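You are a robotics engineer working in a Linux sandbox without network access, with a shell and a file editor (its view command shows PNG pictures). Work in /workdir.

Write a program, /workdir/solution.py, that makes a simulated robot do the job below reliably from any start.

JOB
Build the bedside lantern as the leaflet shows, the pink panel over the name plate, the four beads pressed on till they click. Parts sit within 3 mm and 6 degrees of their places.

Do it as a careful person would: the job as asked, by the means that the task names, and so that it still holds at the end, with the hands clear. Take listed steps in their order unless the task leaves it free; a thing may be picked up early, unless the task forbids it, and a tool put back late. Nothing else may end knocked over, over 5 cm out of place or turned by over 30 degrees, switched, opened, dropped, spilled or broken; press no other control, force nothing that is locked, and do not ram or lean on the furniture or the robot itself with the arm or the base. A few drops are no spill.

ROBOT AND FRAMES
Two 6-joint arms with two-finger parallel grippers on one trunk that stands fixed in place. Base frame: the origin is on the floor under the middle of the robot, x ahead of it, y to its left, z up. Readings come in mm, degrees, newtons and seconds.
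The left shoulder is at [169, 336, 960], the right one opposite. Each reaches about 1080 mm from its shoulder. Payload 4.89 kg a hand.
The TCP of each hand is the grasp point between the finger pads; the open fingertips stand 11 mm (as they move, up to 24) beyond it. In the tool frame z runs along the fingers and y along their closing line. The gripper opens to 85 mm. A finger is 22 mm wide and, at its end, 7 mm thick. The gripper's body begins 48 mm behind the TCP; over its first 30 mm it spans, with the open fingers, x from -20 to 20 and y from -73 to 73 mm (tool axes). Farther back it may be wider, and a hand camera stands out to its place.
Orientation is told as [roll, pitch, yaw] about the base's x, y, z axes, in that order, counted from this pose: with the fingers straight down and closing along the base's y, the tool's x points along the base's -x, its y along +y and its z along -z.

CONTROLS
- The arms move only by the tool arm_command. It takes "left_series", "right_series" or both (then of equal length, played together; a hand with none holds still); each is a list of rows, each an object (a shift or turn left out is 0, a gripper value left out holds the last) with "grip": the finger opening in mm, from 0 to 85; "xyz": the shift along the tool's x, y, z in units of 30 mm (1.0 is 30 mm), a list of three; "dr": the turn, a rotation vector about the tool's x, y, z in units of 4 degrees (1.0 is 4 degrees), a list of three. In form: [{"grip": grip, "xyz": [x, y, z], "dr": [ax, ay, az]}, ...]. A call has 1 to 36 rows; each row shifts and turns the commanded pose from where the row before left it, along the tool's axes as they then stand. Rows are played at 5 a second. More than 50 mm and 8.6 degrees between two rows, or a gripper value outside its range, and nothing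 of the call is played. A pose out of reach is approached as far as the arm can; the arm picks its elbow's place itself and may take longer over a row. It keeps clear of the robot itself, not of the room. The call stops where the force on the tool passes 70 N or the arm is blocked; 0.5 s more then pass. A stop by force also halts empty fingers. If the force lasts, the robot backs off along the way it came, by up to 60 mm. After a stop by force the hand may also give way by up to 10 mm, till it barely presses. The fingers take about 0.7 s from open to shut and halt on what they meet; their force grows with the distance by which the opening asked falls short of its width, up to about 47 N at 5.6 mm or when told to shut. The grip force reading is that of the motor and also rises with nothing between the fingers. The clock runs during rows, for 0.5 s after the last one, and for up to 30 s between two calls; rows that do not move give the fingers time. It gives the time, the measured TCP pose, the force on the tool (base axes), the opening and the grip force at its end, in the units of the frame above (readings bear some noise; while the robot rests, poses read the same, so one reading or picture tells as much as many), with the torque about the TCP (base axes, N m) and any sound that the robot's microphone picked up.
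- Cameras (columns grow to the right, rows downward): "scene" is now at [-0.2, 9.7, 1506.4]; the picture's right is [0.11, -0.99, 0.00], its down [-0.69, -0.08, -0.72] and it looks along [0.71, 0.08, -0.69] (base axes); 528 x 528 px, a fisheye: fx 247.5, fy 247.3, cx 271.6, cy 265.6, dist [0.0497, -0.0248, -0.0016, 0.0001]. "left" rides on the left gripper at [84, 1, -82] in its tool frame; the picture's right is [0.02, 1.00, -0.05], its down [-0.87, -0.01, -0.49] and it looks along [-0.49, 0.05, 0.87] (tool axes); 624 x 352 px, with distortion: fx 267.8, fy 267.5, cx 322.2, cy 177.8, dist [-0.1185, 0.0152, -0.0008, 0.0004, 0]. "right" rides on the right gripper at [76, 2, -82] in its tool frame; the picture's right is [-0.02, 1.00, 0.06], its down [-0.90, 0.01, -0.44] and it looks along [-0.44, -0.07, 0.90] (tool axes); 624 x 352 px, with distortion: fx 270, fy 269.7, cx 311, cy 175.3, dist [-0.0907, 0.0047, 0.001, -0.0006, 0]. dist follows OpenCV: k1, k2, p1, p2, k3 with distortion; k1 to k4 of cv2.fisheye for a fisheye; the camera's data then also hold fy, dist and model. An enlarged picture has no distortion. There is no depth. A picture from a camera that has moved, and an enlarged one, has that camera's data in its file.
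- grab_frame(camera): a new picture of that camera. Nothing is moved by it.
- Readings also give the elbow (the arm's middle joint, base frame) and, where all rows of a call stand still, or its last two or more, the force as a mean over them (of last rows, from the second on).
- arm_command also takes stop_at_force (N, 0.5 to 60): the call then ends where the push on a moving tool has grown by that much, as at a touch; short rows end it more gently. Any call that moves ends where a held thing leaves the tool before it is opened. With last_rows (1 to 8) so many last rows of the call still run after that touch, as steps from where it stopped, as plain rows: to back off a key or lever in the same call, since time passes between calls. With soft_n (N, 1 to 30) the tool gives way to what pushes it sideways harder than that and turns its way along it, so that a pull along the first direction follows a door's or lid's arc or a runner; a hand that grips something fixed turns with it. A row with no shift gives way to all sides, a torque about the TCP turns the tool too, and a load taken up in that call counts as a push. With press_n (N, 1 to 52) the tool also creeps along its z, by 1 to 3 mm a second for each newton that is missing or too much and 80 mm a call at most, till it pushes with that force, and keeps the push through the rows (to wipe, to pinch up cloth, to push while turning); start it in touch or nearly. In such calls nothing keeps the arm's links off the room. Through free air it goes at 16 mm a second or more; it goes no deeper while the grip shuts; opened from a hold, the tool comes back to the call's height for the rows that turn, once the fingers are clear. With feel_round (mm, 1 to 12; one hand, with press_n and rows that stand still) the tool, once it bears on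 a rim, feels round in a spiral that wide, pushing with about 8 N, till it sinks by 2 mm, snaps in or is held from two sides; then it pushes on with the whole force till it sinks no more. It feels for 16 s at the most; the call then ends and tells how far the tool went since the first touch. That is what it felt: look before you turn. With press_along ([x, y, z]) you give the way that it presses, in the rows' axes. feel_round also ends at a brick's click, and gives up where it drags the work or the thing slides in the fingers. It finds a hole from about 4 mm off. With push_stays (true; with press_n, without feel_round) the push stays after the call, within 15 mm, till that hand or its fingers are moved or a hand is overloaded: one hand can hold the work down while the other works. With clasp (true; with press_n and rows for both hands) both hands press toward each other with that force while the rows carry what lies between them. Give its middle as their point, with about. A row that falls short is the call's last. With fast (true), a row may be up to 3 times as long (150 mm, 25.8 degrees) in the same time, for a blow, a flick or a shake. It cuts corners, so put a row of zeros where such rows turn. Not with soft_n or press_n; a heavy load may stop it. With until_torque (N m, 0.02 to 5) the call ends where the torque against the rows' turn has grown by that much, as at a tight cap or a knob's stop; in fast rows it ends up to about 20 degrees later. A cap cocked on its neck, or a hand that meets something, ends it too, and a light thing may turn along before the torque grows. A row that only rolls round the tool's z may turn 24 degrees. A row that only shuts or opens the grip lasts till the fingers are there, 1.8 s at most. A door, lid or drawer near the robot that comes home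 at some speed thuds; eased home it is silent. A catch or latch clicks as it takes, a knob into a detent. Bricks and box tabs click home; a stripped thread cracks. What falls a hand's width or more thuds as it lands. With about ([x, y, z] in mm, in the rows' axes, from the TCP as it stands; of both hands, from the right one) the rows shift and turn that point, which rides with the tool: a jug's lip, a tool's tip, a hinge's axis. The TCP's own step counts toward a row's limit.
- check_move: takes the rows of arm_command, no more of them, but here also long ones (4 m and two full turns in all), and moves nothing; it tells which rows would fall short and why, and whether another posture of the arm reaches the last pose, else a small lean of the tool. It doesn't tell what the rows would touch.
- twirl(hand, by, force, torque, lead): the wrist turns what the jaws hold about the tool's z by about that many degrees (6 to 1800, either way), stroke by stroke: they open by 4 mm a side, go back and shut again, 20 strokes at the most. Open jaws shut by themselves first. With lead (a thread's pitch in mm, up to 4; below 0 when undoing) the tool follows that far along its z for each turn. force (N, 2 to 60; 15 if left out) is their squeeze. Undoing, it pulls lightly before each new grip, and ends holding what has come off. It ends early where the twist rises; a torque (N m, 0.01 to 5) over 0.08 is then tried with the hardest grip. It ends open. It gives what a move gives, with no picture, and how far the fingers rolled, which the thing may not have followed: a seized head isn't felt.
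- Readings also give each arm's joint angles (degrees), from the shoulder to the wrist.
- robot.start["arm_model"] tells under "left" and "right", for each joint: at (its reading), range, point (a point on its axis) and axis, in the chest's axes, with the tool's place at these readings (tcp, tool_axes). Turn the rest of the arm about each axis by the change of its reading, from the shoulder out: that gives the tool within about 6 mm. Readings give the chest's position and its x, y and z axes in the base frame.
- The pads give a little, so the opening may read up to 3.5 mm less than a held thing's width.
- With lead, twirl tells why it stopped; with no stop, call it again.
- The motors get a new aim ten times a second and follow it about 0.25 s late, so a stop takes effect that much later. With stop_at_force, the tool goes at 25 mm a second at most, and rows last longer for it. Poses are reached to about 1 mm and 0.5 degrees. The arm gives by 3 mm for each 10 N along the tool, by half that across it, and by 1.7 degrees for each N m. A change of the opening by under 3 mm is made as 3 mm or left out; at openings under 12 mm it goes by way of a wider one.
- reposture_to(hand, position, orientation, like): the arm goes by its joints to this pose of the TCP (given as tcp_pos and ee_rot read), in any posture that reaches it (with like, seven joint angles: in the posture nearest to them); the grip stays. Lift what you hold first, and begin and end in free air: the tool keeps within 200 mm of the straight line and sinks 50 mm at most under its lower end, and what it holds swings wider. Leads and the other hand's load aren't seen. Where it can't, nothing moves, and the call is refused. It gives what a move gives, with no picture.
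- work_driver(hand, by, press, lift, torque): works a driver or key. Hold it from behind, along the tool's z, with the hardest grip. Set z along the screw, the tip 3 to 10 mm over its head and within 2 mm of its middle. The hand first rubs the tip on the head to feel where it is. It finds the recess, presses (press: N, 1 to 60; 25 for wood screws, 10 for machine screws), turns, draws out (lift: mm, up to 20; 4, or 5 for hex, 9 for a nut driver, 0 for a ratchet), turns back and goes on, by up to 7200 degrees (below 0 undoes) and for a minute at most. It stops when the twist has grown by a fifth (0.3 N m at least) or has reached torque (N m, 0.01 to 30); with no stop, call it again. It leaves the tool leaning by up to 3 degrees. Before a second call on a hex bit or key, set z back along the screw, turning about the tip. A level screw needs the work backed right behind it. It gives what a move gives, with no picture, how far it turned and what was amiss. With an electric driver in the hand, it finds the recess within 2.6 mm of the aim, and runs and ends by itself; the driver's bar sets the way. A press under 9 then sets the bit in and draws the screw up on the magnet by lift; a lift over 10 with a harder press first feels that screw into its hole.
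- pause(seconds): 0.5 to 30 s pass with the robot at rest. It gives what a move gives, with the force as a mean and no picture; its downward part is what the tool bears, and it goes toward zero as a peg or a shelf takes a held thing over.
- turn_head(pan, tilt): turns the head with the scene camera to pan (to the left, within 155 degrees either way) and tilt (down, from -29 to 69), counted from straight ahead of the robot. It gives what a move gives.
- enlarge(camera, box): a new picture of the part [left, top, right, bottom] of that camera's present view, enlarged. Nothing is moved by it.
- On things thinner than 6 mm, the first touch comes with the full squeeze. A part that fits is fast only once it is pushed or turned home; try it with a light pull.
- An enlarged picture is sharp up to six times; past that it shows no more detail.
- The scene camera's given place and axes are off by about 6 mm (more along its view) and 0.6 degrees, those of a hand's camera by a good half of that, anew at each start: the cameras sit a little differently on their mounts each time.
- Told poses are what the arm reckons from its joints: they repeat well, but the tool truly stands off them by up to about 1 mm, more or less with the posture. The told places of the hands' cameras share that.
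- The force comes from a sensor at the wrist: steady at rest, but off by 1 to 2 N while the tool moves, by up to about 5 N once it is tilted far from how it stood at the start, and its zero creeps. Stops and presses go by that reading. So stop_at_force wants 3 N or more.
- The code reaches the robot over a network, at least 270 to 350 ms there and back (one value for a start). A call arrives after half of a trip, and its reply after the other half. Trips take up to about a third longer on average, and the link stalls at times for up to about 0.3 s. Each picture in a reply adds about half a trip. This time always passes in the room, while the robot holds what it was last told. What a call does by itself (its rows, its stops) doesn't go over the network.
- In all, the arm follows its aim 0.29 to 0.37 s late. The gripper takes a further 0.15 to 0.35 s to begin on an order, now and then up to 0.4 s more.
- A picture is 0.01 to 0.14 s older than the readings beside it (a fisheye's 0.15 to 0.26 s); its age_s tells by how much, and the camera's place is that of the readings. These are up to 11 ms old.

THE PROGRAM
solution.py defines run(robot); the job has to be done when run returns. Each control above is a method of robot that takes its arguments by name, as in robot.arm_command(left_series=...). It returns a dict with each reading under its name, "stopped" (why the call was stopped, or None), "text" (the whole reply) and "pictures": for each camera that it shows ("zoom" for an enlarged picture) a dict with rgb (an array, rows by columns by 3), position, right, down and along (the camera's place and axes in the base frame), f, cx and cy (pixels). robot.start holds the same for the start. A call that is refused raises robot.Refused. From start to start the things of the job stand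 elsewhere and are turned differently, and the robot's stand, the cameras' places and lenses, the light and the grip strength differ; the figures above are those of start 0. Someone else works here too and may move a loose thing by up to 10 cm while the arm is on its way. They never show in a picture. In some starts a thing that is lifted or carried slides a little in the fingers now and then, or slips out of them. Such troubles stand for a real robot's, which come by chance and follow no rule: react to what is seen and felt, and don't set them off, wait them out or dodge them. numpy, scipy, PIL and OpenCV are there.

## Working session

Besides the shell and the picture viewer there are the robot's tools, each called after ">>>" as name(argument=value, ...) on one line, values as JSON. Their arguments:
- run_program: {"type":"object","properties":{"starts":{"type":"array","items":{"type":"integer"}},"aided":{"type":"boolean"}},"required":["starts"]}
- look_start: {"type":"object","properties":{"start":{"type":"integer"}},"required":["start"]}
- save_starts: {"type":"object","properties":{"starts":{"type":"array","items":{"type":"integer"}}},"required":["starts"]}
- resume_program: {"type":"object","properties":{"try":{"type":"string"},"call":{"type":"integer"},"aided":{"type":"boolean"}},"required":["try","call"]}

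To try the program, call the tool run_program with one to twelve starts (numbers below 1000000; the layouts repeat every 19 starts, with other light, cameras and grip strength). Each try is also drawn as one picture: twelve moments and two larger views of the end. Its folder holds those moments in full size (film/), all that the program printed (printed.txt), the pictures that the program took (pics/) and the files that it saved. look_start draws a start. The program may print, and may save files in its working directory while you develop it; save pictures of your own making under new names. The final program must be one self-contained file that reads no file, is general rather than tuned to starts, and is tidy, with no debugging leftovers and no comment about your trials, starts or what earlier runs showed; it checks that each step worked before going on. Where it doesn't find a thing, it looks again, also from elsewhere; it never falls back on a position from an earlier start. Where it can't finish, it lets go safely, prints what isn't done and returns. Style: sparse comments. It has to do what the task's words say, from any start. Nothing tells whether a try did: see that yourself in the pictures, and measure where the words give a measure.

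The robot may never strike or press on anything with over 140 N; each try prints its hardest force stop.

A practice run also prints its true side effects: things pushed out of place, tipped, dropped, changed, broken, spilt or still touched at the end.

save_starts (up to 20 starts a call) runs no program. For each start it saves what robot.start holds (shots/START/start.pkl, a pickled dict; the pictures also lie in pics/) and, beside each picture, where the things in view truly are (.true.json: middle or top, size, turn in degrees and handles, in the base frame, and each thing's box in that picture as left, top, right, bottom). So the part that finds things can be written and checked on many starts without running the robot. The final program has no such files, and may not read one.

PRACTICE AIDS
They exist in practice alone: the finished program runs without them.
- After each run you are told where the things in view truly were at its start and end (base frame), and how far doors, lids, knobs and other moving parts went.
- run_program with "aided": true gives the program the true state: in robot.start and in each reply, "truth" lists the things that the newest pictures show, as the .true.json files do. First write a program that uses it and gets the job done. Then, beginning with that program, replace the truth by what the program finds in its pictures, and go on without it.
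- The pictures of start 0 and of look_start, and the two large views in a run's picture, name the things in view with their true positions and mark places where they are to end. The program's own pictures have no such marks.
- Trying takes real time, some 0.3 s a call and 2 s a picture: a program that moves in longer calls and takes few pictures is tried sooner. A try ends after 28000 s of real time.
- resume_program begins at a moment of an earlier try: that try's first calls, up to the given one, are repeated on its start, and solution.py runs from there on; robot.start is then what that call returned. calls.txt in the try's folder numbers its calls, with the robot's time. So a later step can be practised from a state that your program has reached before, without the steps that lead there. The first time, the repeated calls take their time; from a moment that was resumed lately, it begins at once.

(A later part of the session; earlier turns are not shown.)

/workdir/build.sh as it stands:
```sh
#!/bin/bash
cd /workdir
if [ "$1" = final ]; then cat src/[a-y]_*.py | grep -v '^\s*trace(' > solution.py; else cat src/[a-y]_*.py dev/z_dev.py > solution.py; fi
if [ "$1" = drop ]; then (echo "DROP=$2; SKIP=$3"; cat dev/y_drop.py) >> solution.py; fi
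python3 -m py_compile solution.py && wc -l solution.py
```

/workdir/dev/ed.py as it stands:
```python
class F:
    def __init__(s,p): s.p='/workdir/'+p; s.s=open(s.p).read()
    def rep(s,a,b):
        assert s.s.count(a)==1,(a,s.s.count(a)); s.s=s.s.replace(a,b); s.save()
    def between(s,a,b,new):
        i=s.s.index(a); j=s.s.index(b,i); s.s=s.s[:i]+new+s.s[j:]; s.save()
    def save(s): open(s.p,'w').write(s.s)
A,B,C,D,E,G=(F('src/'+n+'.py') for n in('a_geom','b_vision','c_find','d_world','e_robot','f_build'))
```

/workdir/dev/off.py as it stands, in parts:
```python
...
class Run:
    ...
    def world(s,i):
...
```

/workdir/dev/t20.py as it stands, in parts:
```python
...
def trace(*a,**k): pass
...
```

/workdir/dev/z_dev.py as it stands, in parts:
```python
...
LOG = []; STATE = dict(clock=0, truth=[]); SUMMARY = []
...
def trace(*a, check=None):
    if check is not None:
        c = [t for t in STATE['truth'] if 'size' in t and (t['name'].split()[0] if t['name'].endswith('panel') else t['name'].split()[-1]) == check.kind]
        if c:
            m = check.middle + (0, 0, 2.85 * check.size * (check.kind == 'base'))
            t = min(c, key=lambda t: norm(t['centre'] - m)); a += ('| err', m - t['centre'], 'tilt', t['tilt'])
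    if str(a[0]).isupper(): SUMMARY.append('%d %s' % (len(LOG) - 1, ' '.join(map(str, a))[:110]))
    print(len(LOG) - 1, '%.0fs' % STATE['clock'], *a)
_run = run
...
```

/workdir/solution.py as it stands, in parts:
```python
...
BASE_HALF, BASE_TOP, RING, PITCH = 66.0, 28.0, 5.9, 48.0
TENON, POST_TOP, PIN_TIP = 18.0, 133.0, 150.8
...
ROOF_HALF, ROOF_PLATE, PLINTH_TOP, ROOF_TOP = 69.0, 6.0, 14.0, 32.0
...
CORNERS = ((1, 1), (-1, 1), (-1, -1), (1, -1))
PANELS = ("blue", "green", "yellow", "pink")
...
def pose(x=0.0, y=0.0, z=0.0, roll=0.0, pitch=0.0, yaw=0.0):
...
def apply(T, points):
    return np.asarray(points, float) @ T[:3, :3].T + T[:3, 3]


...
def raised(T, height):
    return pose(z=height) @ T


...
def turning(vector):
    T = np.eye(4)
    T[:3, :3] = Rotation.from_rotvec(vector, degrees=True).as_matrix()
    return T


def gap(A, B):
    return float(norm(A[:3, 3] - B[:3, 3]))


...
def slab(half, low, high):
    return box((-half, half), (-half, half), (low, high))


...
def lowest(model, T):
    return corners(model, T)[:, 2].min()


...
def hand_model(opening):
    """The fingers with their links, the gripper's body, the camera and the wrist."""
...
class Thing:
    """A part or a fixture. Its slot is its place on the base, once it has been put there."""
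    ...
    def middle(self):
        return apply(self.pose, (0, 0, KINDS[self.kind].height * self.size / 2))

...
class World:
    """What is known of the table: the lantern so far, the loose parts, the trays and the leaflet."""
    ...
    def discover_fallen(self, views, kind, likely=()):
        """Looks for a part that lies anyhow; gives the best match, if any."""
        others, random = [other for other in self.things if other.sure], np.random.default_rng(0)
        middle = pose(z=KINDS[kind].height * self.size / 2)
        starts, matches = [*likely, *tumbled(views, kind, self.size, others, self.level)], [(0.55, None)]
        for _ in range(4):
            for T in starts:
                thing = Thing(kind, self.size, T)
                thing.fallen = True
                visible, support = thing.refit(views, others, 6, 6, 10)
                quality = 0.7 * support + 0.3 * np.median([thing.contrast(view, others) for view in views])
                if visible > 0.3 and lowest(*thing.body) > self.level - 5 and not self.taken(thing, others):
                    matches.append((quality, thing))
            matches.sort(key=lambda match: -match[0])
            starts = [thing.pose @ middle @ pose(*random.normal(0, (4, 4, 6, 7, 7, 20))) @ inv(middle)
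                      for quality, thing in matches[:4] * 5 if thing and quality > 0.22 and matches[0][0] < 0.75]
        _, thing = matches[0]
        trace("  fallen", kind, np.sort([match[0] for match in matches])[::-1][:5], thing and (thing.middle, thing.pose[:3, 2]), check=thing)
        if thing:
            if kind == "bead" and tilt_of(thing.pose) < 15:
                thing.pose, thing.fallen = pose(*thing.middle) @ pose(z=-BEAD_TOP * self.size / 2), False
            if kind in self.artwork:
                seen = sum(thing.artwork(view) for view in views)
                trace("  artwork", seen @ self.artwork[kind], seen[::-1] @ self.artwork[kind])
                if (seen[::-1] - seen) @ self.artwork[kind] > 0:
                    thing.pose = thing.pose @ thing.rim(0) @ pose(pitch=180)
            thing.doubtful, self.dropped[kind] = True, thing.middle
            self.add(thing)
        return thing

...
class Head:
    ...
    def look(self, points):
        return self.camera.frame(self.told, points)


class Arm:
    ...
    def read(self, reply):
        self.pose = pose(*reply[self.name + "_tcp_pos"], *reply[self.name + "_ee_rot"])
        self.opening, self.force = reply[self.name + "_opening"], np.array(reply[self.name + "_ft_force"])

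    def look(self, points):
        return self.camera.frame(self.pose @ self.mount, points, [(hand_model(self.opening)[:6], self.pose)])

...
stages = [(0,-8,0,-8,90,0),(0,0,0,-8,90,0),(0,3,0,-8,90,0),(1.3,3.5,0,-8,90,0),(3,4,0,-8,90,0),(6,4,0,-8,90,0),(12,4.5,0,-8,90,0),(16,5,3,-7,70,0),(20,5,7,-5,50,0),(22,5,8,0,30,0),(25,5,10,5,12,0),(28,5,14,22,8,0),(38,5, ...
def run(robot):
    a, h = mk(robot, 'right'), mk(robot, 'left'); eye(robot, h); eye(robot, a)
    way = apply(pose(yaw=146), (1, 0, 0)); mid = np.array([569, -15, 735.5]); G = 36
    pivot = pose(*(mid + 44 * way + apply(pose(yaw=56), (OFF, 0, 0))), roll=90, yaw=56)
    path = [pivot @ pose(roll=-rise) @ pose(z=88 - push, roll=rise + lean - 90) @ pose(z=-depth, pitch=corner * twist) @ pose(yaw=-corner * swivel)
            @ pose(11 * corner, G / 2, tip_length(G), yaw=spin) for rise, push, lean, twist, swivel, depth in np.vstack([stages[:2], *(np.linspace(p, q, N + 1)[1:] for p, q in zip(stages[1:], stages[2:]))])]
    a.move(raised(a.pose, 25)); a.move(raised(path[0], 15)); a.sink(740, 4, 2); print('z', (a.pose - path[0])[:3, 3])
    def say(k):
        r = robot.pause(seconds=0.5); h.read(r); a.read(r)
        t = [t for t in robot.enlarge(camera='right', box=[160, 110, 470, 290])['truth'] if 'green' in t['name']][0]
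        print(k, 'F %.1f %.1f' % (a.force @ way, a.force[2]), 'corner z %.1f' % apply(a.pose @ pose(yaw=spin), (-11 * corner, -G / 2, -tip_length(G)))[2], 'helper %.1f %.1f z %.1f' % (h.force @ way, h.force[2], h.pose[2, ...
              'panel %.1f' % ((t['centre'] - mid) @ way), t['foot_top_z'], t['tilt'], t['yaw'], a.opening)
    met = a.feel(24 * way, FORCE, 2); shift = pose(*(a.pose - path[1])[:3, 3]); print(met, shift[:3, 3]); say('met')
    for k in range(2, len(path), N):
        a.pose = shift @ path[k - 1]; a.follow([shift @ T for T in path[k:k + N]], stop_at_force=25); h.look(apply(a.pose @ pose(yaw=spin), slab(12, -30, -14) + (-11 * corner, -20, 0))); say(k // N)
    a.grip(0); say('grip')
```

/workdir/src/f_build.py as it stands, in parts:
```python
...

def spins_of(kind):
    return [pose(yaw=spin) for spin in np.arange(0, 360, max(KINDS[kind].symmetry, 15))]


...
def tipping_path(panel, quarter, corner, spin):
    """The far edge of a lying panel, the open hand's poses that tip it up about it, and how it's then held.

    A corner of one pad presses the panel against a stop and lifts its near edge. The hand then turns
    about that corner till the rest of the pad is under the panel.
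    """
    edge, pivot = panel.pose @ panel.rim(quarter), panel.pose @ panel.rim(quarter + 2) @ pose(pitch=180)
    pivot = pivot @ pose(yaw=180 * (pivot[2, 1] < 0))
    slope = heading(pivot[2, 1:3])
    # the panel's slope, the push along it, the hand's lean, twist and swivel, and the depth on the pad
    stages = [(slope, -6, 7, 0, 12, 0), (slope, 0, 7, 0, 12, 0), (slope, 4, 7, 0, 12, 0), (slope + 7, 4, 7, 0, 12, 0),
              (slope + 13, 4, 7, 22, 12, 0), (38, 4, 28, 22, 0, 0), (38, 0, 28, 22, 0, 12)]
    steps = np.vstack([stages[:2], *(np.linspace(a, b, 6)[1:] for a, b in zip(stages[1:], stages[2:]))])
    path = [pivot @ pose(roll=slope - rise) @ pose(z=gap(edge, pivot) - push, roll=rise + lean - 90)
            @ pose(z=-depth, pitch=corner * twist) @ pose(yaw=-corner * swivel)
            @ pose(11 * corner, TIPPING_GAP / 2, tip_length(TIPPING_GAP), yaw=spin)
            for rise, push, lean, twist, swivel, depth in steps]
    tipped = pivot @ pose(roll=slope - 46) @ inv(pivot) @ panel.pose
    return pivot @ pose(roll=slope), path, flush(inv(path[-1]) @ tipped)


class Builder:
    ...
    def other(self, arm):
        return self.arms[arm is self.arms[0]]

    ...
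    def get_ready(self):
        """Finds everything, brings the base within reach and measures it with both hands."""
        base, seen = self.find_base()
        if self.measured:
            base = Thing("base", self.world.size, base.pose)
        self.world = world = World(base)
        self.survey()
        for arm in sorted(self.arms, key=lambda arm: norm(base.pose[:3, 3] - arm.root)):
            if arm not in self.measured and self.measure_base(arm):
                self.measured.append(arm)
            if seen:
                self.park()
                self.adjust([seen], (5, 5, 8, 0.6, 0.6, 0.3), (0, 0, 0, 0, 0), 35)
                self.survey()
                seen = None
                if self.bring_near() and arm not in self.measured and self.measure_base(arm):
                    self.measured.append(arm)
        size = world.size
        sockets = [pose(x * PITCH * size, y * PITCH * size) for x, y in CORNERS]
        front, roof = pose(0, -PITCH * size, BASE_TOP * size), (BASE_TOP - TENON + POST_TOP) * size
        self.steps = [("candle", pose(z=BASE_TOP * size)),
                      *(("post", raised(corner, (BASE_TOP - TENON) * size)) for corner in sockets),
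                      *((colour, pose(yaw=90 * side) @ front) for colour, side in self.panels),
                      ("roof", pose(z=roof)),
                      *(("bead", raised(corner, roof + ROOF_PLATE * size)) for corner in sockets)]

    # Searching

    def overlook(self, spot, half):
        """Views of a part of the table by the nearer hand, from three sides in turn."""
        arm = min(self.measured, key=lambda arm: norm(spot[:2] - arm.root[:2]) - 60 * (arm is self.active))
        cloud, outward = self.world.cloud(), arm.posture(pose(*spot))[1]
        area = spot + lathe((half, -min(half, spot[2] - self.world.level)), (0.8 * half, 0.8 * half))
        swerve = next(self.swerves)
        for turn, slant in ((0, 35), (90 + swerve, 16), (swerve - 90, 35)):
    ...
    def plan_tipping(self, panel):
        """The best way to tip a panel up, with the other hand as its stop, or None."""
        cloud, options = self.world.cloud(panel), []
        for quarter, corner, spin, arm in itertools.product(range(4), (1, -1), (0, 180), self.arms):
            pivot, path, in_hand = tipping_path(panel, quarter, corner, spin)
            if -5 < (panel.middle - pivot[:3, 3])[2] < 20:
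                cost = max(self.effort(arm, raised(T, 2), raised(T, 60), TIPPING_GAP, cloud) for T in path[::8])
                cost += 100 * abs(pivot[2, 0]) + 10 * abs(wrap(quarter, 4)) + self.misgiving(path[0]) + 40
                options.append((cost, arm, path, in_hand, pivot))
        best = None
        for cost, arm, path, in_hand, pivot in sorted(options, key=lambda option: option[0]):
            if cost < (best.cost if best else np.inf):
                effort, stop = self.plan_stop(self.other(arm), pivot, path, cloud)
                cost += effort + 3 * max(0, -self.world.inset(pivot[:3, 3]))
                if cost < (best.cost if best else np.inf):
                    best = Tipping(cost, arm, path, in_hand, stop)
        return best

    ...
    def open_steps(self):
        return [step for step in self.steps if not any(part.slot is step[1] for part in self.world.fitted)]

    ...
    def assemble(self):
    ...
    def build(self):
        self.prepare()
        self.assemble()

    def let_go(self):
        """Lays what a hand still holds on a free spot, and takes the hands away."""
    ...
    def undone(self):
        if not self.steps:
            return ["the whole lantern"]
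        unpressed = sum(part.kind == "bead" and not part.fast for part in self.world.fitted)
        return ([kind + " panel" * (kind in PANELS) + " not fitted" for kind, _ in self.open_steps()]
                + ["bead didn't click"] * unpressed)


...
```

```bash
cd /workdir && python3 - <<'E'
exec(open('dev/ed.py').read())
G.between('''        size = world.size
        sockets =''','''    # Searching''','''        self.steps = steps_of(world.size, self.panels)

''')
G.rep('''def spins_of(kind):''','''def steps_of(size, panels):
    """Each part's kind and its slot on the base, in the leaflet's order."""
    sockets = [pose(x * PITCH * size, y * PITCH * size) for x, y in CORNERS]
    front, roof = pose(0, -PITCH * size, BASE_TOP * size), (BASE_TOP - TENON + POST_TOP) * size
    return [("candle", pose(z=BASE_TOP * size)),
            *(("post", raised(corner, (BASE_TOP - TENON) * size)) for corner in sockets),
            *((colour, pose(yaw=90 * side) @ front) for colour, side in panels),
            ("roof", pose(z=roof)),
            *(("bead", raised(corner, roof + ROOF_PLATE * size)) for corner in sockets)]


def spins_of(kind):''')
E
cat > dev/mkres.py <<'E'
# mkres.py RUN CALL KIND [extra file]: a solution.py that restores the planner's state at that call and fits one part
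exec(open('/workdir/dev/off.py').read())
import base64
R=Run(sys.argv[1]); i=max(j for j in R.files if j<=int(sys.argv[2])); kind=sys.argv[3]
cams={R.L[j]['args']['camera']:R.L[j]['cam'] for j in sorted(R.files)}
pan=eval(re.findall(r'leaflet \(.*?, (\(\(.*\)\))\)',R.txt)[-1])
spot=np.array([m for m in re.findall(r'\n(\d+) \d+s +fallen .*?array\(\[(.*?)\]',R.txt) if int(m[0])<=i][-1][1].split(','),float)
blob=base64.b64encode(pickle.dumps((R.L[0]['out'],cams,R.L[i]['world'],pan,kind,spot))).decode()
os.system('./build.sh >/dev/null')
open('solution.py','a').write('''
import base64
def _run(robot):
    start, cams, w, pan, kind, spot = pickle.loads(base64.b64decode(%r))
    now = robot.pause(seconds=0.5); robot.start = dict(start, pictures={c: dict(p, rgb=np.zeros((528, 528, 3) if c == 'scene' else (352, 624, 3))) for c, p in start['pictures'].items()})
    LOG[0]['out'] = start; b = Builder(robot); b.measured, b.panels = list(b.arms), pan; trace('leaflet', (0, pan))
    for a in b.arms: a.read(now); a.camera.correction, a.camera.gains, a.camera.hue_shift = cams[a.name]
    def T(d):
        t = Thing(d['kind'], d['size'], d['pose'], d['slot']); t.sure, t.fallen, t.seated = d['sure'], d['fallen'], True; return t
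    b.world = W = World(T(w['base'])); W.level = w['level']; b.steps = steps_of(W.size, pan); b.active = b.arms[0]
    for n in ('fitted', 'loose', 'fixtures'): setattr(W, n, [T(d) for d in w[n] if not (d['fallen'] and d['kind'] == kind)])
    for p in W.fitted: p.slot = next(s[1] for s in b.steps if s[0] == p.kind and gap(s[1], p.slot) < 1)
    b.steps = [next(s for s in b.open_steps() if s[0] == kind)]; W.dropped[kind] = spot
    try: b.assemble()
    finally: b.let_go(); trace('END', b.undone())
'''%blob+(open(sys.argv[4]).read() if len(sys.argv)>4 else ''))
E
cat > dev/x_stage.py <<'E'
_follow = Arm.follow
def follow(self, poses, grip=None, **o):
    if sys._getframe(1).f_code.co_name != 'tip_up': return _follow(self, poses, grip, **o)
    b = STATE['b']; h = b.other(self); kind = b.steps[0][0]; STATE['tips'] = STATE.get('tips', 0) + 1
    for k in range(0, len(poses), 3):
        if k: self.pose = poses[k - 1]
        ok = _follow(self, poses[k:k + 3], **o); r = self.robot.pause(seconds=0.5); h.read(r); self.read(r); h.look(apply(self.pose, slab(30, -30, -10)))
        t = [t for t in STATE['truth'] if kind in t['name']]
        trace('  stage', k, self.force, h.force, 'h %.1f' % h.pose[2, 3], 'low %.1f' % lowest(hand_model(36), self.pose), t and (t[0]['centre'][:2], t[0]['foot_top_z'][1], t[0]['yaw']))
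        if not ok: return False
    return True
Arm.follow = follow
_mount = Builder.mount
def mount(self, *a):
    if STATE.get('tips', 0) >= 1: raise KeyError('enough')
    _mount(self, *a)
Builder.mount = mount
E
python3 - <<'E'
exec(open('dev/ed.py').read())
G.between('''    stages = [(slope, -6''','''    path = [pivot @''','''    stages = [(slope, -6, 0, -8, 90, 0), (slope, 0, 0, -8, 90, 0), (slope, 3, 0, -8, 90, 0), (slope + 4, 4, 0, -8, 90, 0),
              (slope + 12, 5, 0, -8, 90, 0), (22, 5, 5, -5, 55, 0), (25, 5, 10, 5, 20, 0), (28, 5, 14, 22, 8, 0),
              (38, 5, 28, 22, 0, 0), (38, 0, 28, 22, 0, 12)]
    steps = np.vstack([stages[:2], *(np.linspace(a, b, 7)[1:] for a, b in zip(stages[1:], stages[2:]))])
''')
G.rep("for T in path[::8])","for T in path[1::6])")
E
python3 dev/t20.py 013_start96:172 012_start77:166 012_start82:167 012_start88:191 013_start77:307; python3 dev/mkres.py 013_start96 172 green dev/x_stage.py
```

```text
013_start96 172 green [ -76. -107.    1.] tilt 1 tip 82 l stop 32 5.3s 
012_start77 166 green [ -57. -119.    1.] tilt 1 tip 336 r stop 44 5.3s | 4 shifts (array([-64.,  -8.]), 'tip 72 l stop 24', 'drag 0') clear 1.0 36s
012_start82 167 blue [108. -98.   1.] tilt 1 None 3.0s | 5 shifts (array([-19.,  23.]), 'tip 376 l stop 57', 'drag 0') clear 1.5 29s
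012_start88 191 green [151.  46.   2.] tilt 2 tip 95 l stop 48 2.0s 
013_start77 307 yellow [ 355. -482.   -0.] tilt 2 None 0.4s | 28 shifts (array([-110.,   59.]), 'tip 144 r stop 47', 'drag 2') clear 40.0 13s
```

```bash
cd /workdir && python3 - <<'E'
exec(open('dev/ed.py').read())
D.rep('''            if kind in self.artwork:''','''            if kind in PANELS and thing.middle[2] < self.level + 3.5:
                normal = thing.pose[:3, 1] * np.sign(thing.pose[2, 1])
                thing.pose = (pose(*thing.middle[:2], self.level + 1.5) @ turning(np.degrees(np.cross(normal, (0, 0, 1))))
                              @ pose(*-thing.middle) @ thing.pose)
            if kind in self.artwork:''')
E
python3 dev/mkres.py 013_start96 172 green dev/x_stage.py; sed -i "s/print('\\\\n' \* 2500); //" solution.py; sed -i "s/^    print(len(LOG) - 1, '%.0fs' % STATE\['clock'\], \*a)/    if not str(a[0]).startswith(('    says', '  lantern')): print(len(LOG) - 1, '%.0fs' % STATE['clock'], *a)/" solution.py
```

```text
(no output)
```

>>> resume_program(try="013_start96", call=172, aided=true)

```text
start 96: the program ran to its end; ended at 661 s after 101 calls; force stops 0; side effects: none; picture: runs/024_start96/film.png
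truly, at the start (base frame, mm): lantern base middle [646.0, 92.0, 751.0], turned 146.0 degrees; battery candle middle [588.0, 239.0, 772.0], turned 36.0 degrees; corner post middle [697.0, 419.0, 819.0], turned 95.0 degrees; corner post middle [701.0, 366.0, 819.0], turned -88.0 degrees; corner post middle [706.0, 312.0, 819.0], turned 95.0 degrees; corner post middle [711.0, 259.0, 819.0], turned -174.0 degrees; yellow lantern panel middle [705.0, -127.0, 796.0], turned -66.0 degrees; pink lantern panel middle [733.0, -235.0, 798.0], turned -69.0 degrees; green lantern panel middle [780.0, -218.0, 798.0], turned -69.0 degrees; blue lantern panel middle [742.0, -115.0, 798.0], turned -69.0 degrees; lantern roof middle [610.0, -232.0, 754.0], turned 105.0 degrees; roof bead middle [539.0, 391.0, 747.0], turned -31.0 degrees; roof bead middle [652.0, 320.0, 747.0], turned -118.0 degrees; roof bead middle [518.0, 253.0, 747.0], turned -147.0 degrees; roof bead middle [489.0, 402.0, 747.0], turned -168.0 degrees; lantern panel tray middle [661.0, -204.0, 746.0], turned -69.0 degrees
truly, at the end (base frame, mm): lantern base middle [646.0, 92.0, 751.0], turned 146.0 degrees; battery candle middle [647.0, 92.0, 797.0], turned 107.0 degrees; corner post middle [577.0, 79.0, 822.0], turned -124.0 degrees; corner post middle [659.0, 23.0, 822.0], turned 146.0 degrees; corner post middle [714.0, 105.0, 822.0], turned 146.0 degrees; corner post middle [633.0, 161.0, 822.0], turned -124.0 degrees; yellow lantern panel middle [705.0, -127.0, 796.0], turned -66.0 degrees; pink lantern panel middle [733.0, -235.0, 798.0], turned -70.0 degrees; green lantern panel middle [544.0, -38.0, 735.0], turned -37.0 degrees; blue lantern panel middle [741.0, -115.0, 798.0], turned -70.0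 degrees; lantern roof middle [610.0, -232.0, 754.0], turned 105.0 degrees; roof bead middle [539.0, 391.0, 747.0], turned -31.0 degrees; roof bead middle [652.0, 320.0, 747.0], turned -118.0 degrees; roof bead middle [518.0, 253.0, 747.0], turned -147.0 degrees; roof bead middle [490.0, 402.0, 747.0], turned -168.0 degrees
1 552s TIP UP left cost 71 24
47 587s   met True [10.41 -7.77 -1.13] [-0.8 -0.7  0.3]
50 590s   stage 0 [-0.6 -0.9  0.6] [0.6 0.8 1.6] h 760.1 low 734.0 ([542.0, -36.0], 737.0, -37.0)
53 593s   stage 3 [-1.3 -0.4  0.6] [1.4 0.2 1.8] h 760.1 low 734.1 ([543.0, -37.0], 737.0, -37.0)
56 597s   stage 6 [-0.7 -0.7  0.3] [0.9 0.3 1.7] h 760.1 low 736.7 ([544.0, -38.0], 737.0, -37.0)
59 600s   stage 9 [-0.6 -0.8  0.3] [1.  0.2 1.7] h 760.1 low 739.7 ([544.0, -38.0], 737.0, -37.0)
62 604s   stage 12 [-0.6 -0.5  0.3] [0.9 0.4 1.9] h 760.1 low 745.9 ([544.0, -38.0], 737.0, -37.0)
65 607s   stage 15 [-0.7 -0.9  0.3] [0.8 0.5 1.6] h 760.1 low 750.8 ([544.0, -38.0], 737.0, -37.0)
68 610s   stage 18 [-1.  -0.8  0.3] [0.7 0.3 1.6] h 760.1 low 758.1 ([544.0, -38.0], 737.0, -37.0)
71 614s   stage 21 [-0.7 -1.   0. ] [1.  0.5 1.8] h 760.1 low 764.4 ([544.0, -38.0], 737.0, -37.0)
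74 617s   stage 24 [-1.  -0.6  0.2] [0.7 0.7 1.7] h 760.1 low 765.3 ([544.0, -38.0], 737.0, -37.0)
77 621s   stage 27 [-1.3 -0.6 -0.1] [0.7 0.4 1.6] h 760.1 low 765.9 ([544.0, -38.0], 737.0, -37.0)
80 624s   stage 30 [-1.1 -0.6 -0.4] [0.9 0.6 1.7] h 760.1 low 765.6 ([544.0, -38.0], 737.0, -37.0)
83 628s   stage 33 [-0.7 -0.3 -0.6] [1.  0.7 1.6] h 760.1 low 763.8 ([544.0, -38.0], 737.0, -37.0)
86 631s   stage 36 [-1.1 -0.8 -1. ] [0.8 0.7 1.6] h 760.1 low 769.8 ([544.0, -38.0], 737.0, -37.0)
89 635s   stage 39 [-0.9 -0.7 -0.8] [0.8 0.4 1.6] h 760.1 low 776.0 ([544.0, -38.0], 737.0, -37.0)
92 638s   stage 42 [-1.1 -0.7 -0.4] [0.7 0.5 1.5] h 760.1 low 771.6 ([544.0, -38.0], 737.0, -37.0)
95 642s   stage 45 [-1.4 -0.6 -0.2] [0.8 0.4 1.9] h 760.1 low 768.5 ([544.0, -38.0], 737.0, -37.0)
96 644s   opening 0.0
99 649s SETBACK green the grip missed
101 661s END ['green panel not fitted']
Traceback (most recent call last):
  File "solution.py", line 2087, in run
    try: _run(Rec(robot))
         ~~~~^^^^^^^^^^^^
  File "solution.py", line 2125, in _run
    try: b.assemble()
         ~~~~~~~~~~^^
  File "solution.py", line 2012, in assemble
    self.mount(kind, slot)
    ~~~~~~~~~~^^^^^^^^^^^^
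  File "solution.py", line 2141, in mount
    if STATE.get('tips', 0) >= 1: raise KeyError('enough')
                                  ^^^^^^^^^^^^^^^^^^^^^^^^
KeyError: 'enough'

14 TIP UP left cost 79 31; 23 SETBACK green it can't be tipped up; 31 DRAG [-54.95  -2.43   0.  ] left cost 0 0; 41 TIP UP left cost 71 24; 99 SETBACK green the grip missed; 101 END ['green panel not fitted']; CRASH KeyError('enough') cpu 160
```

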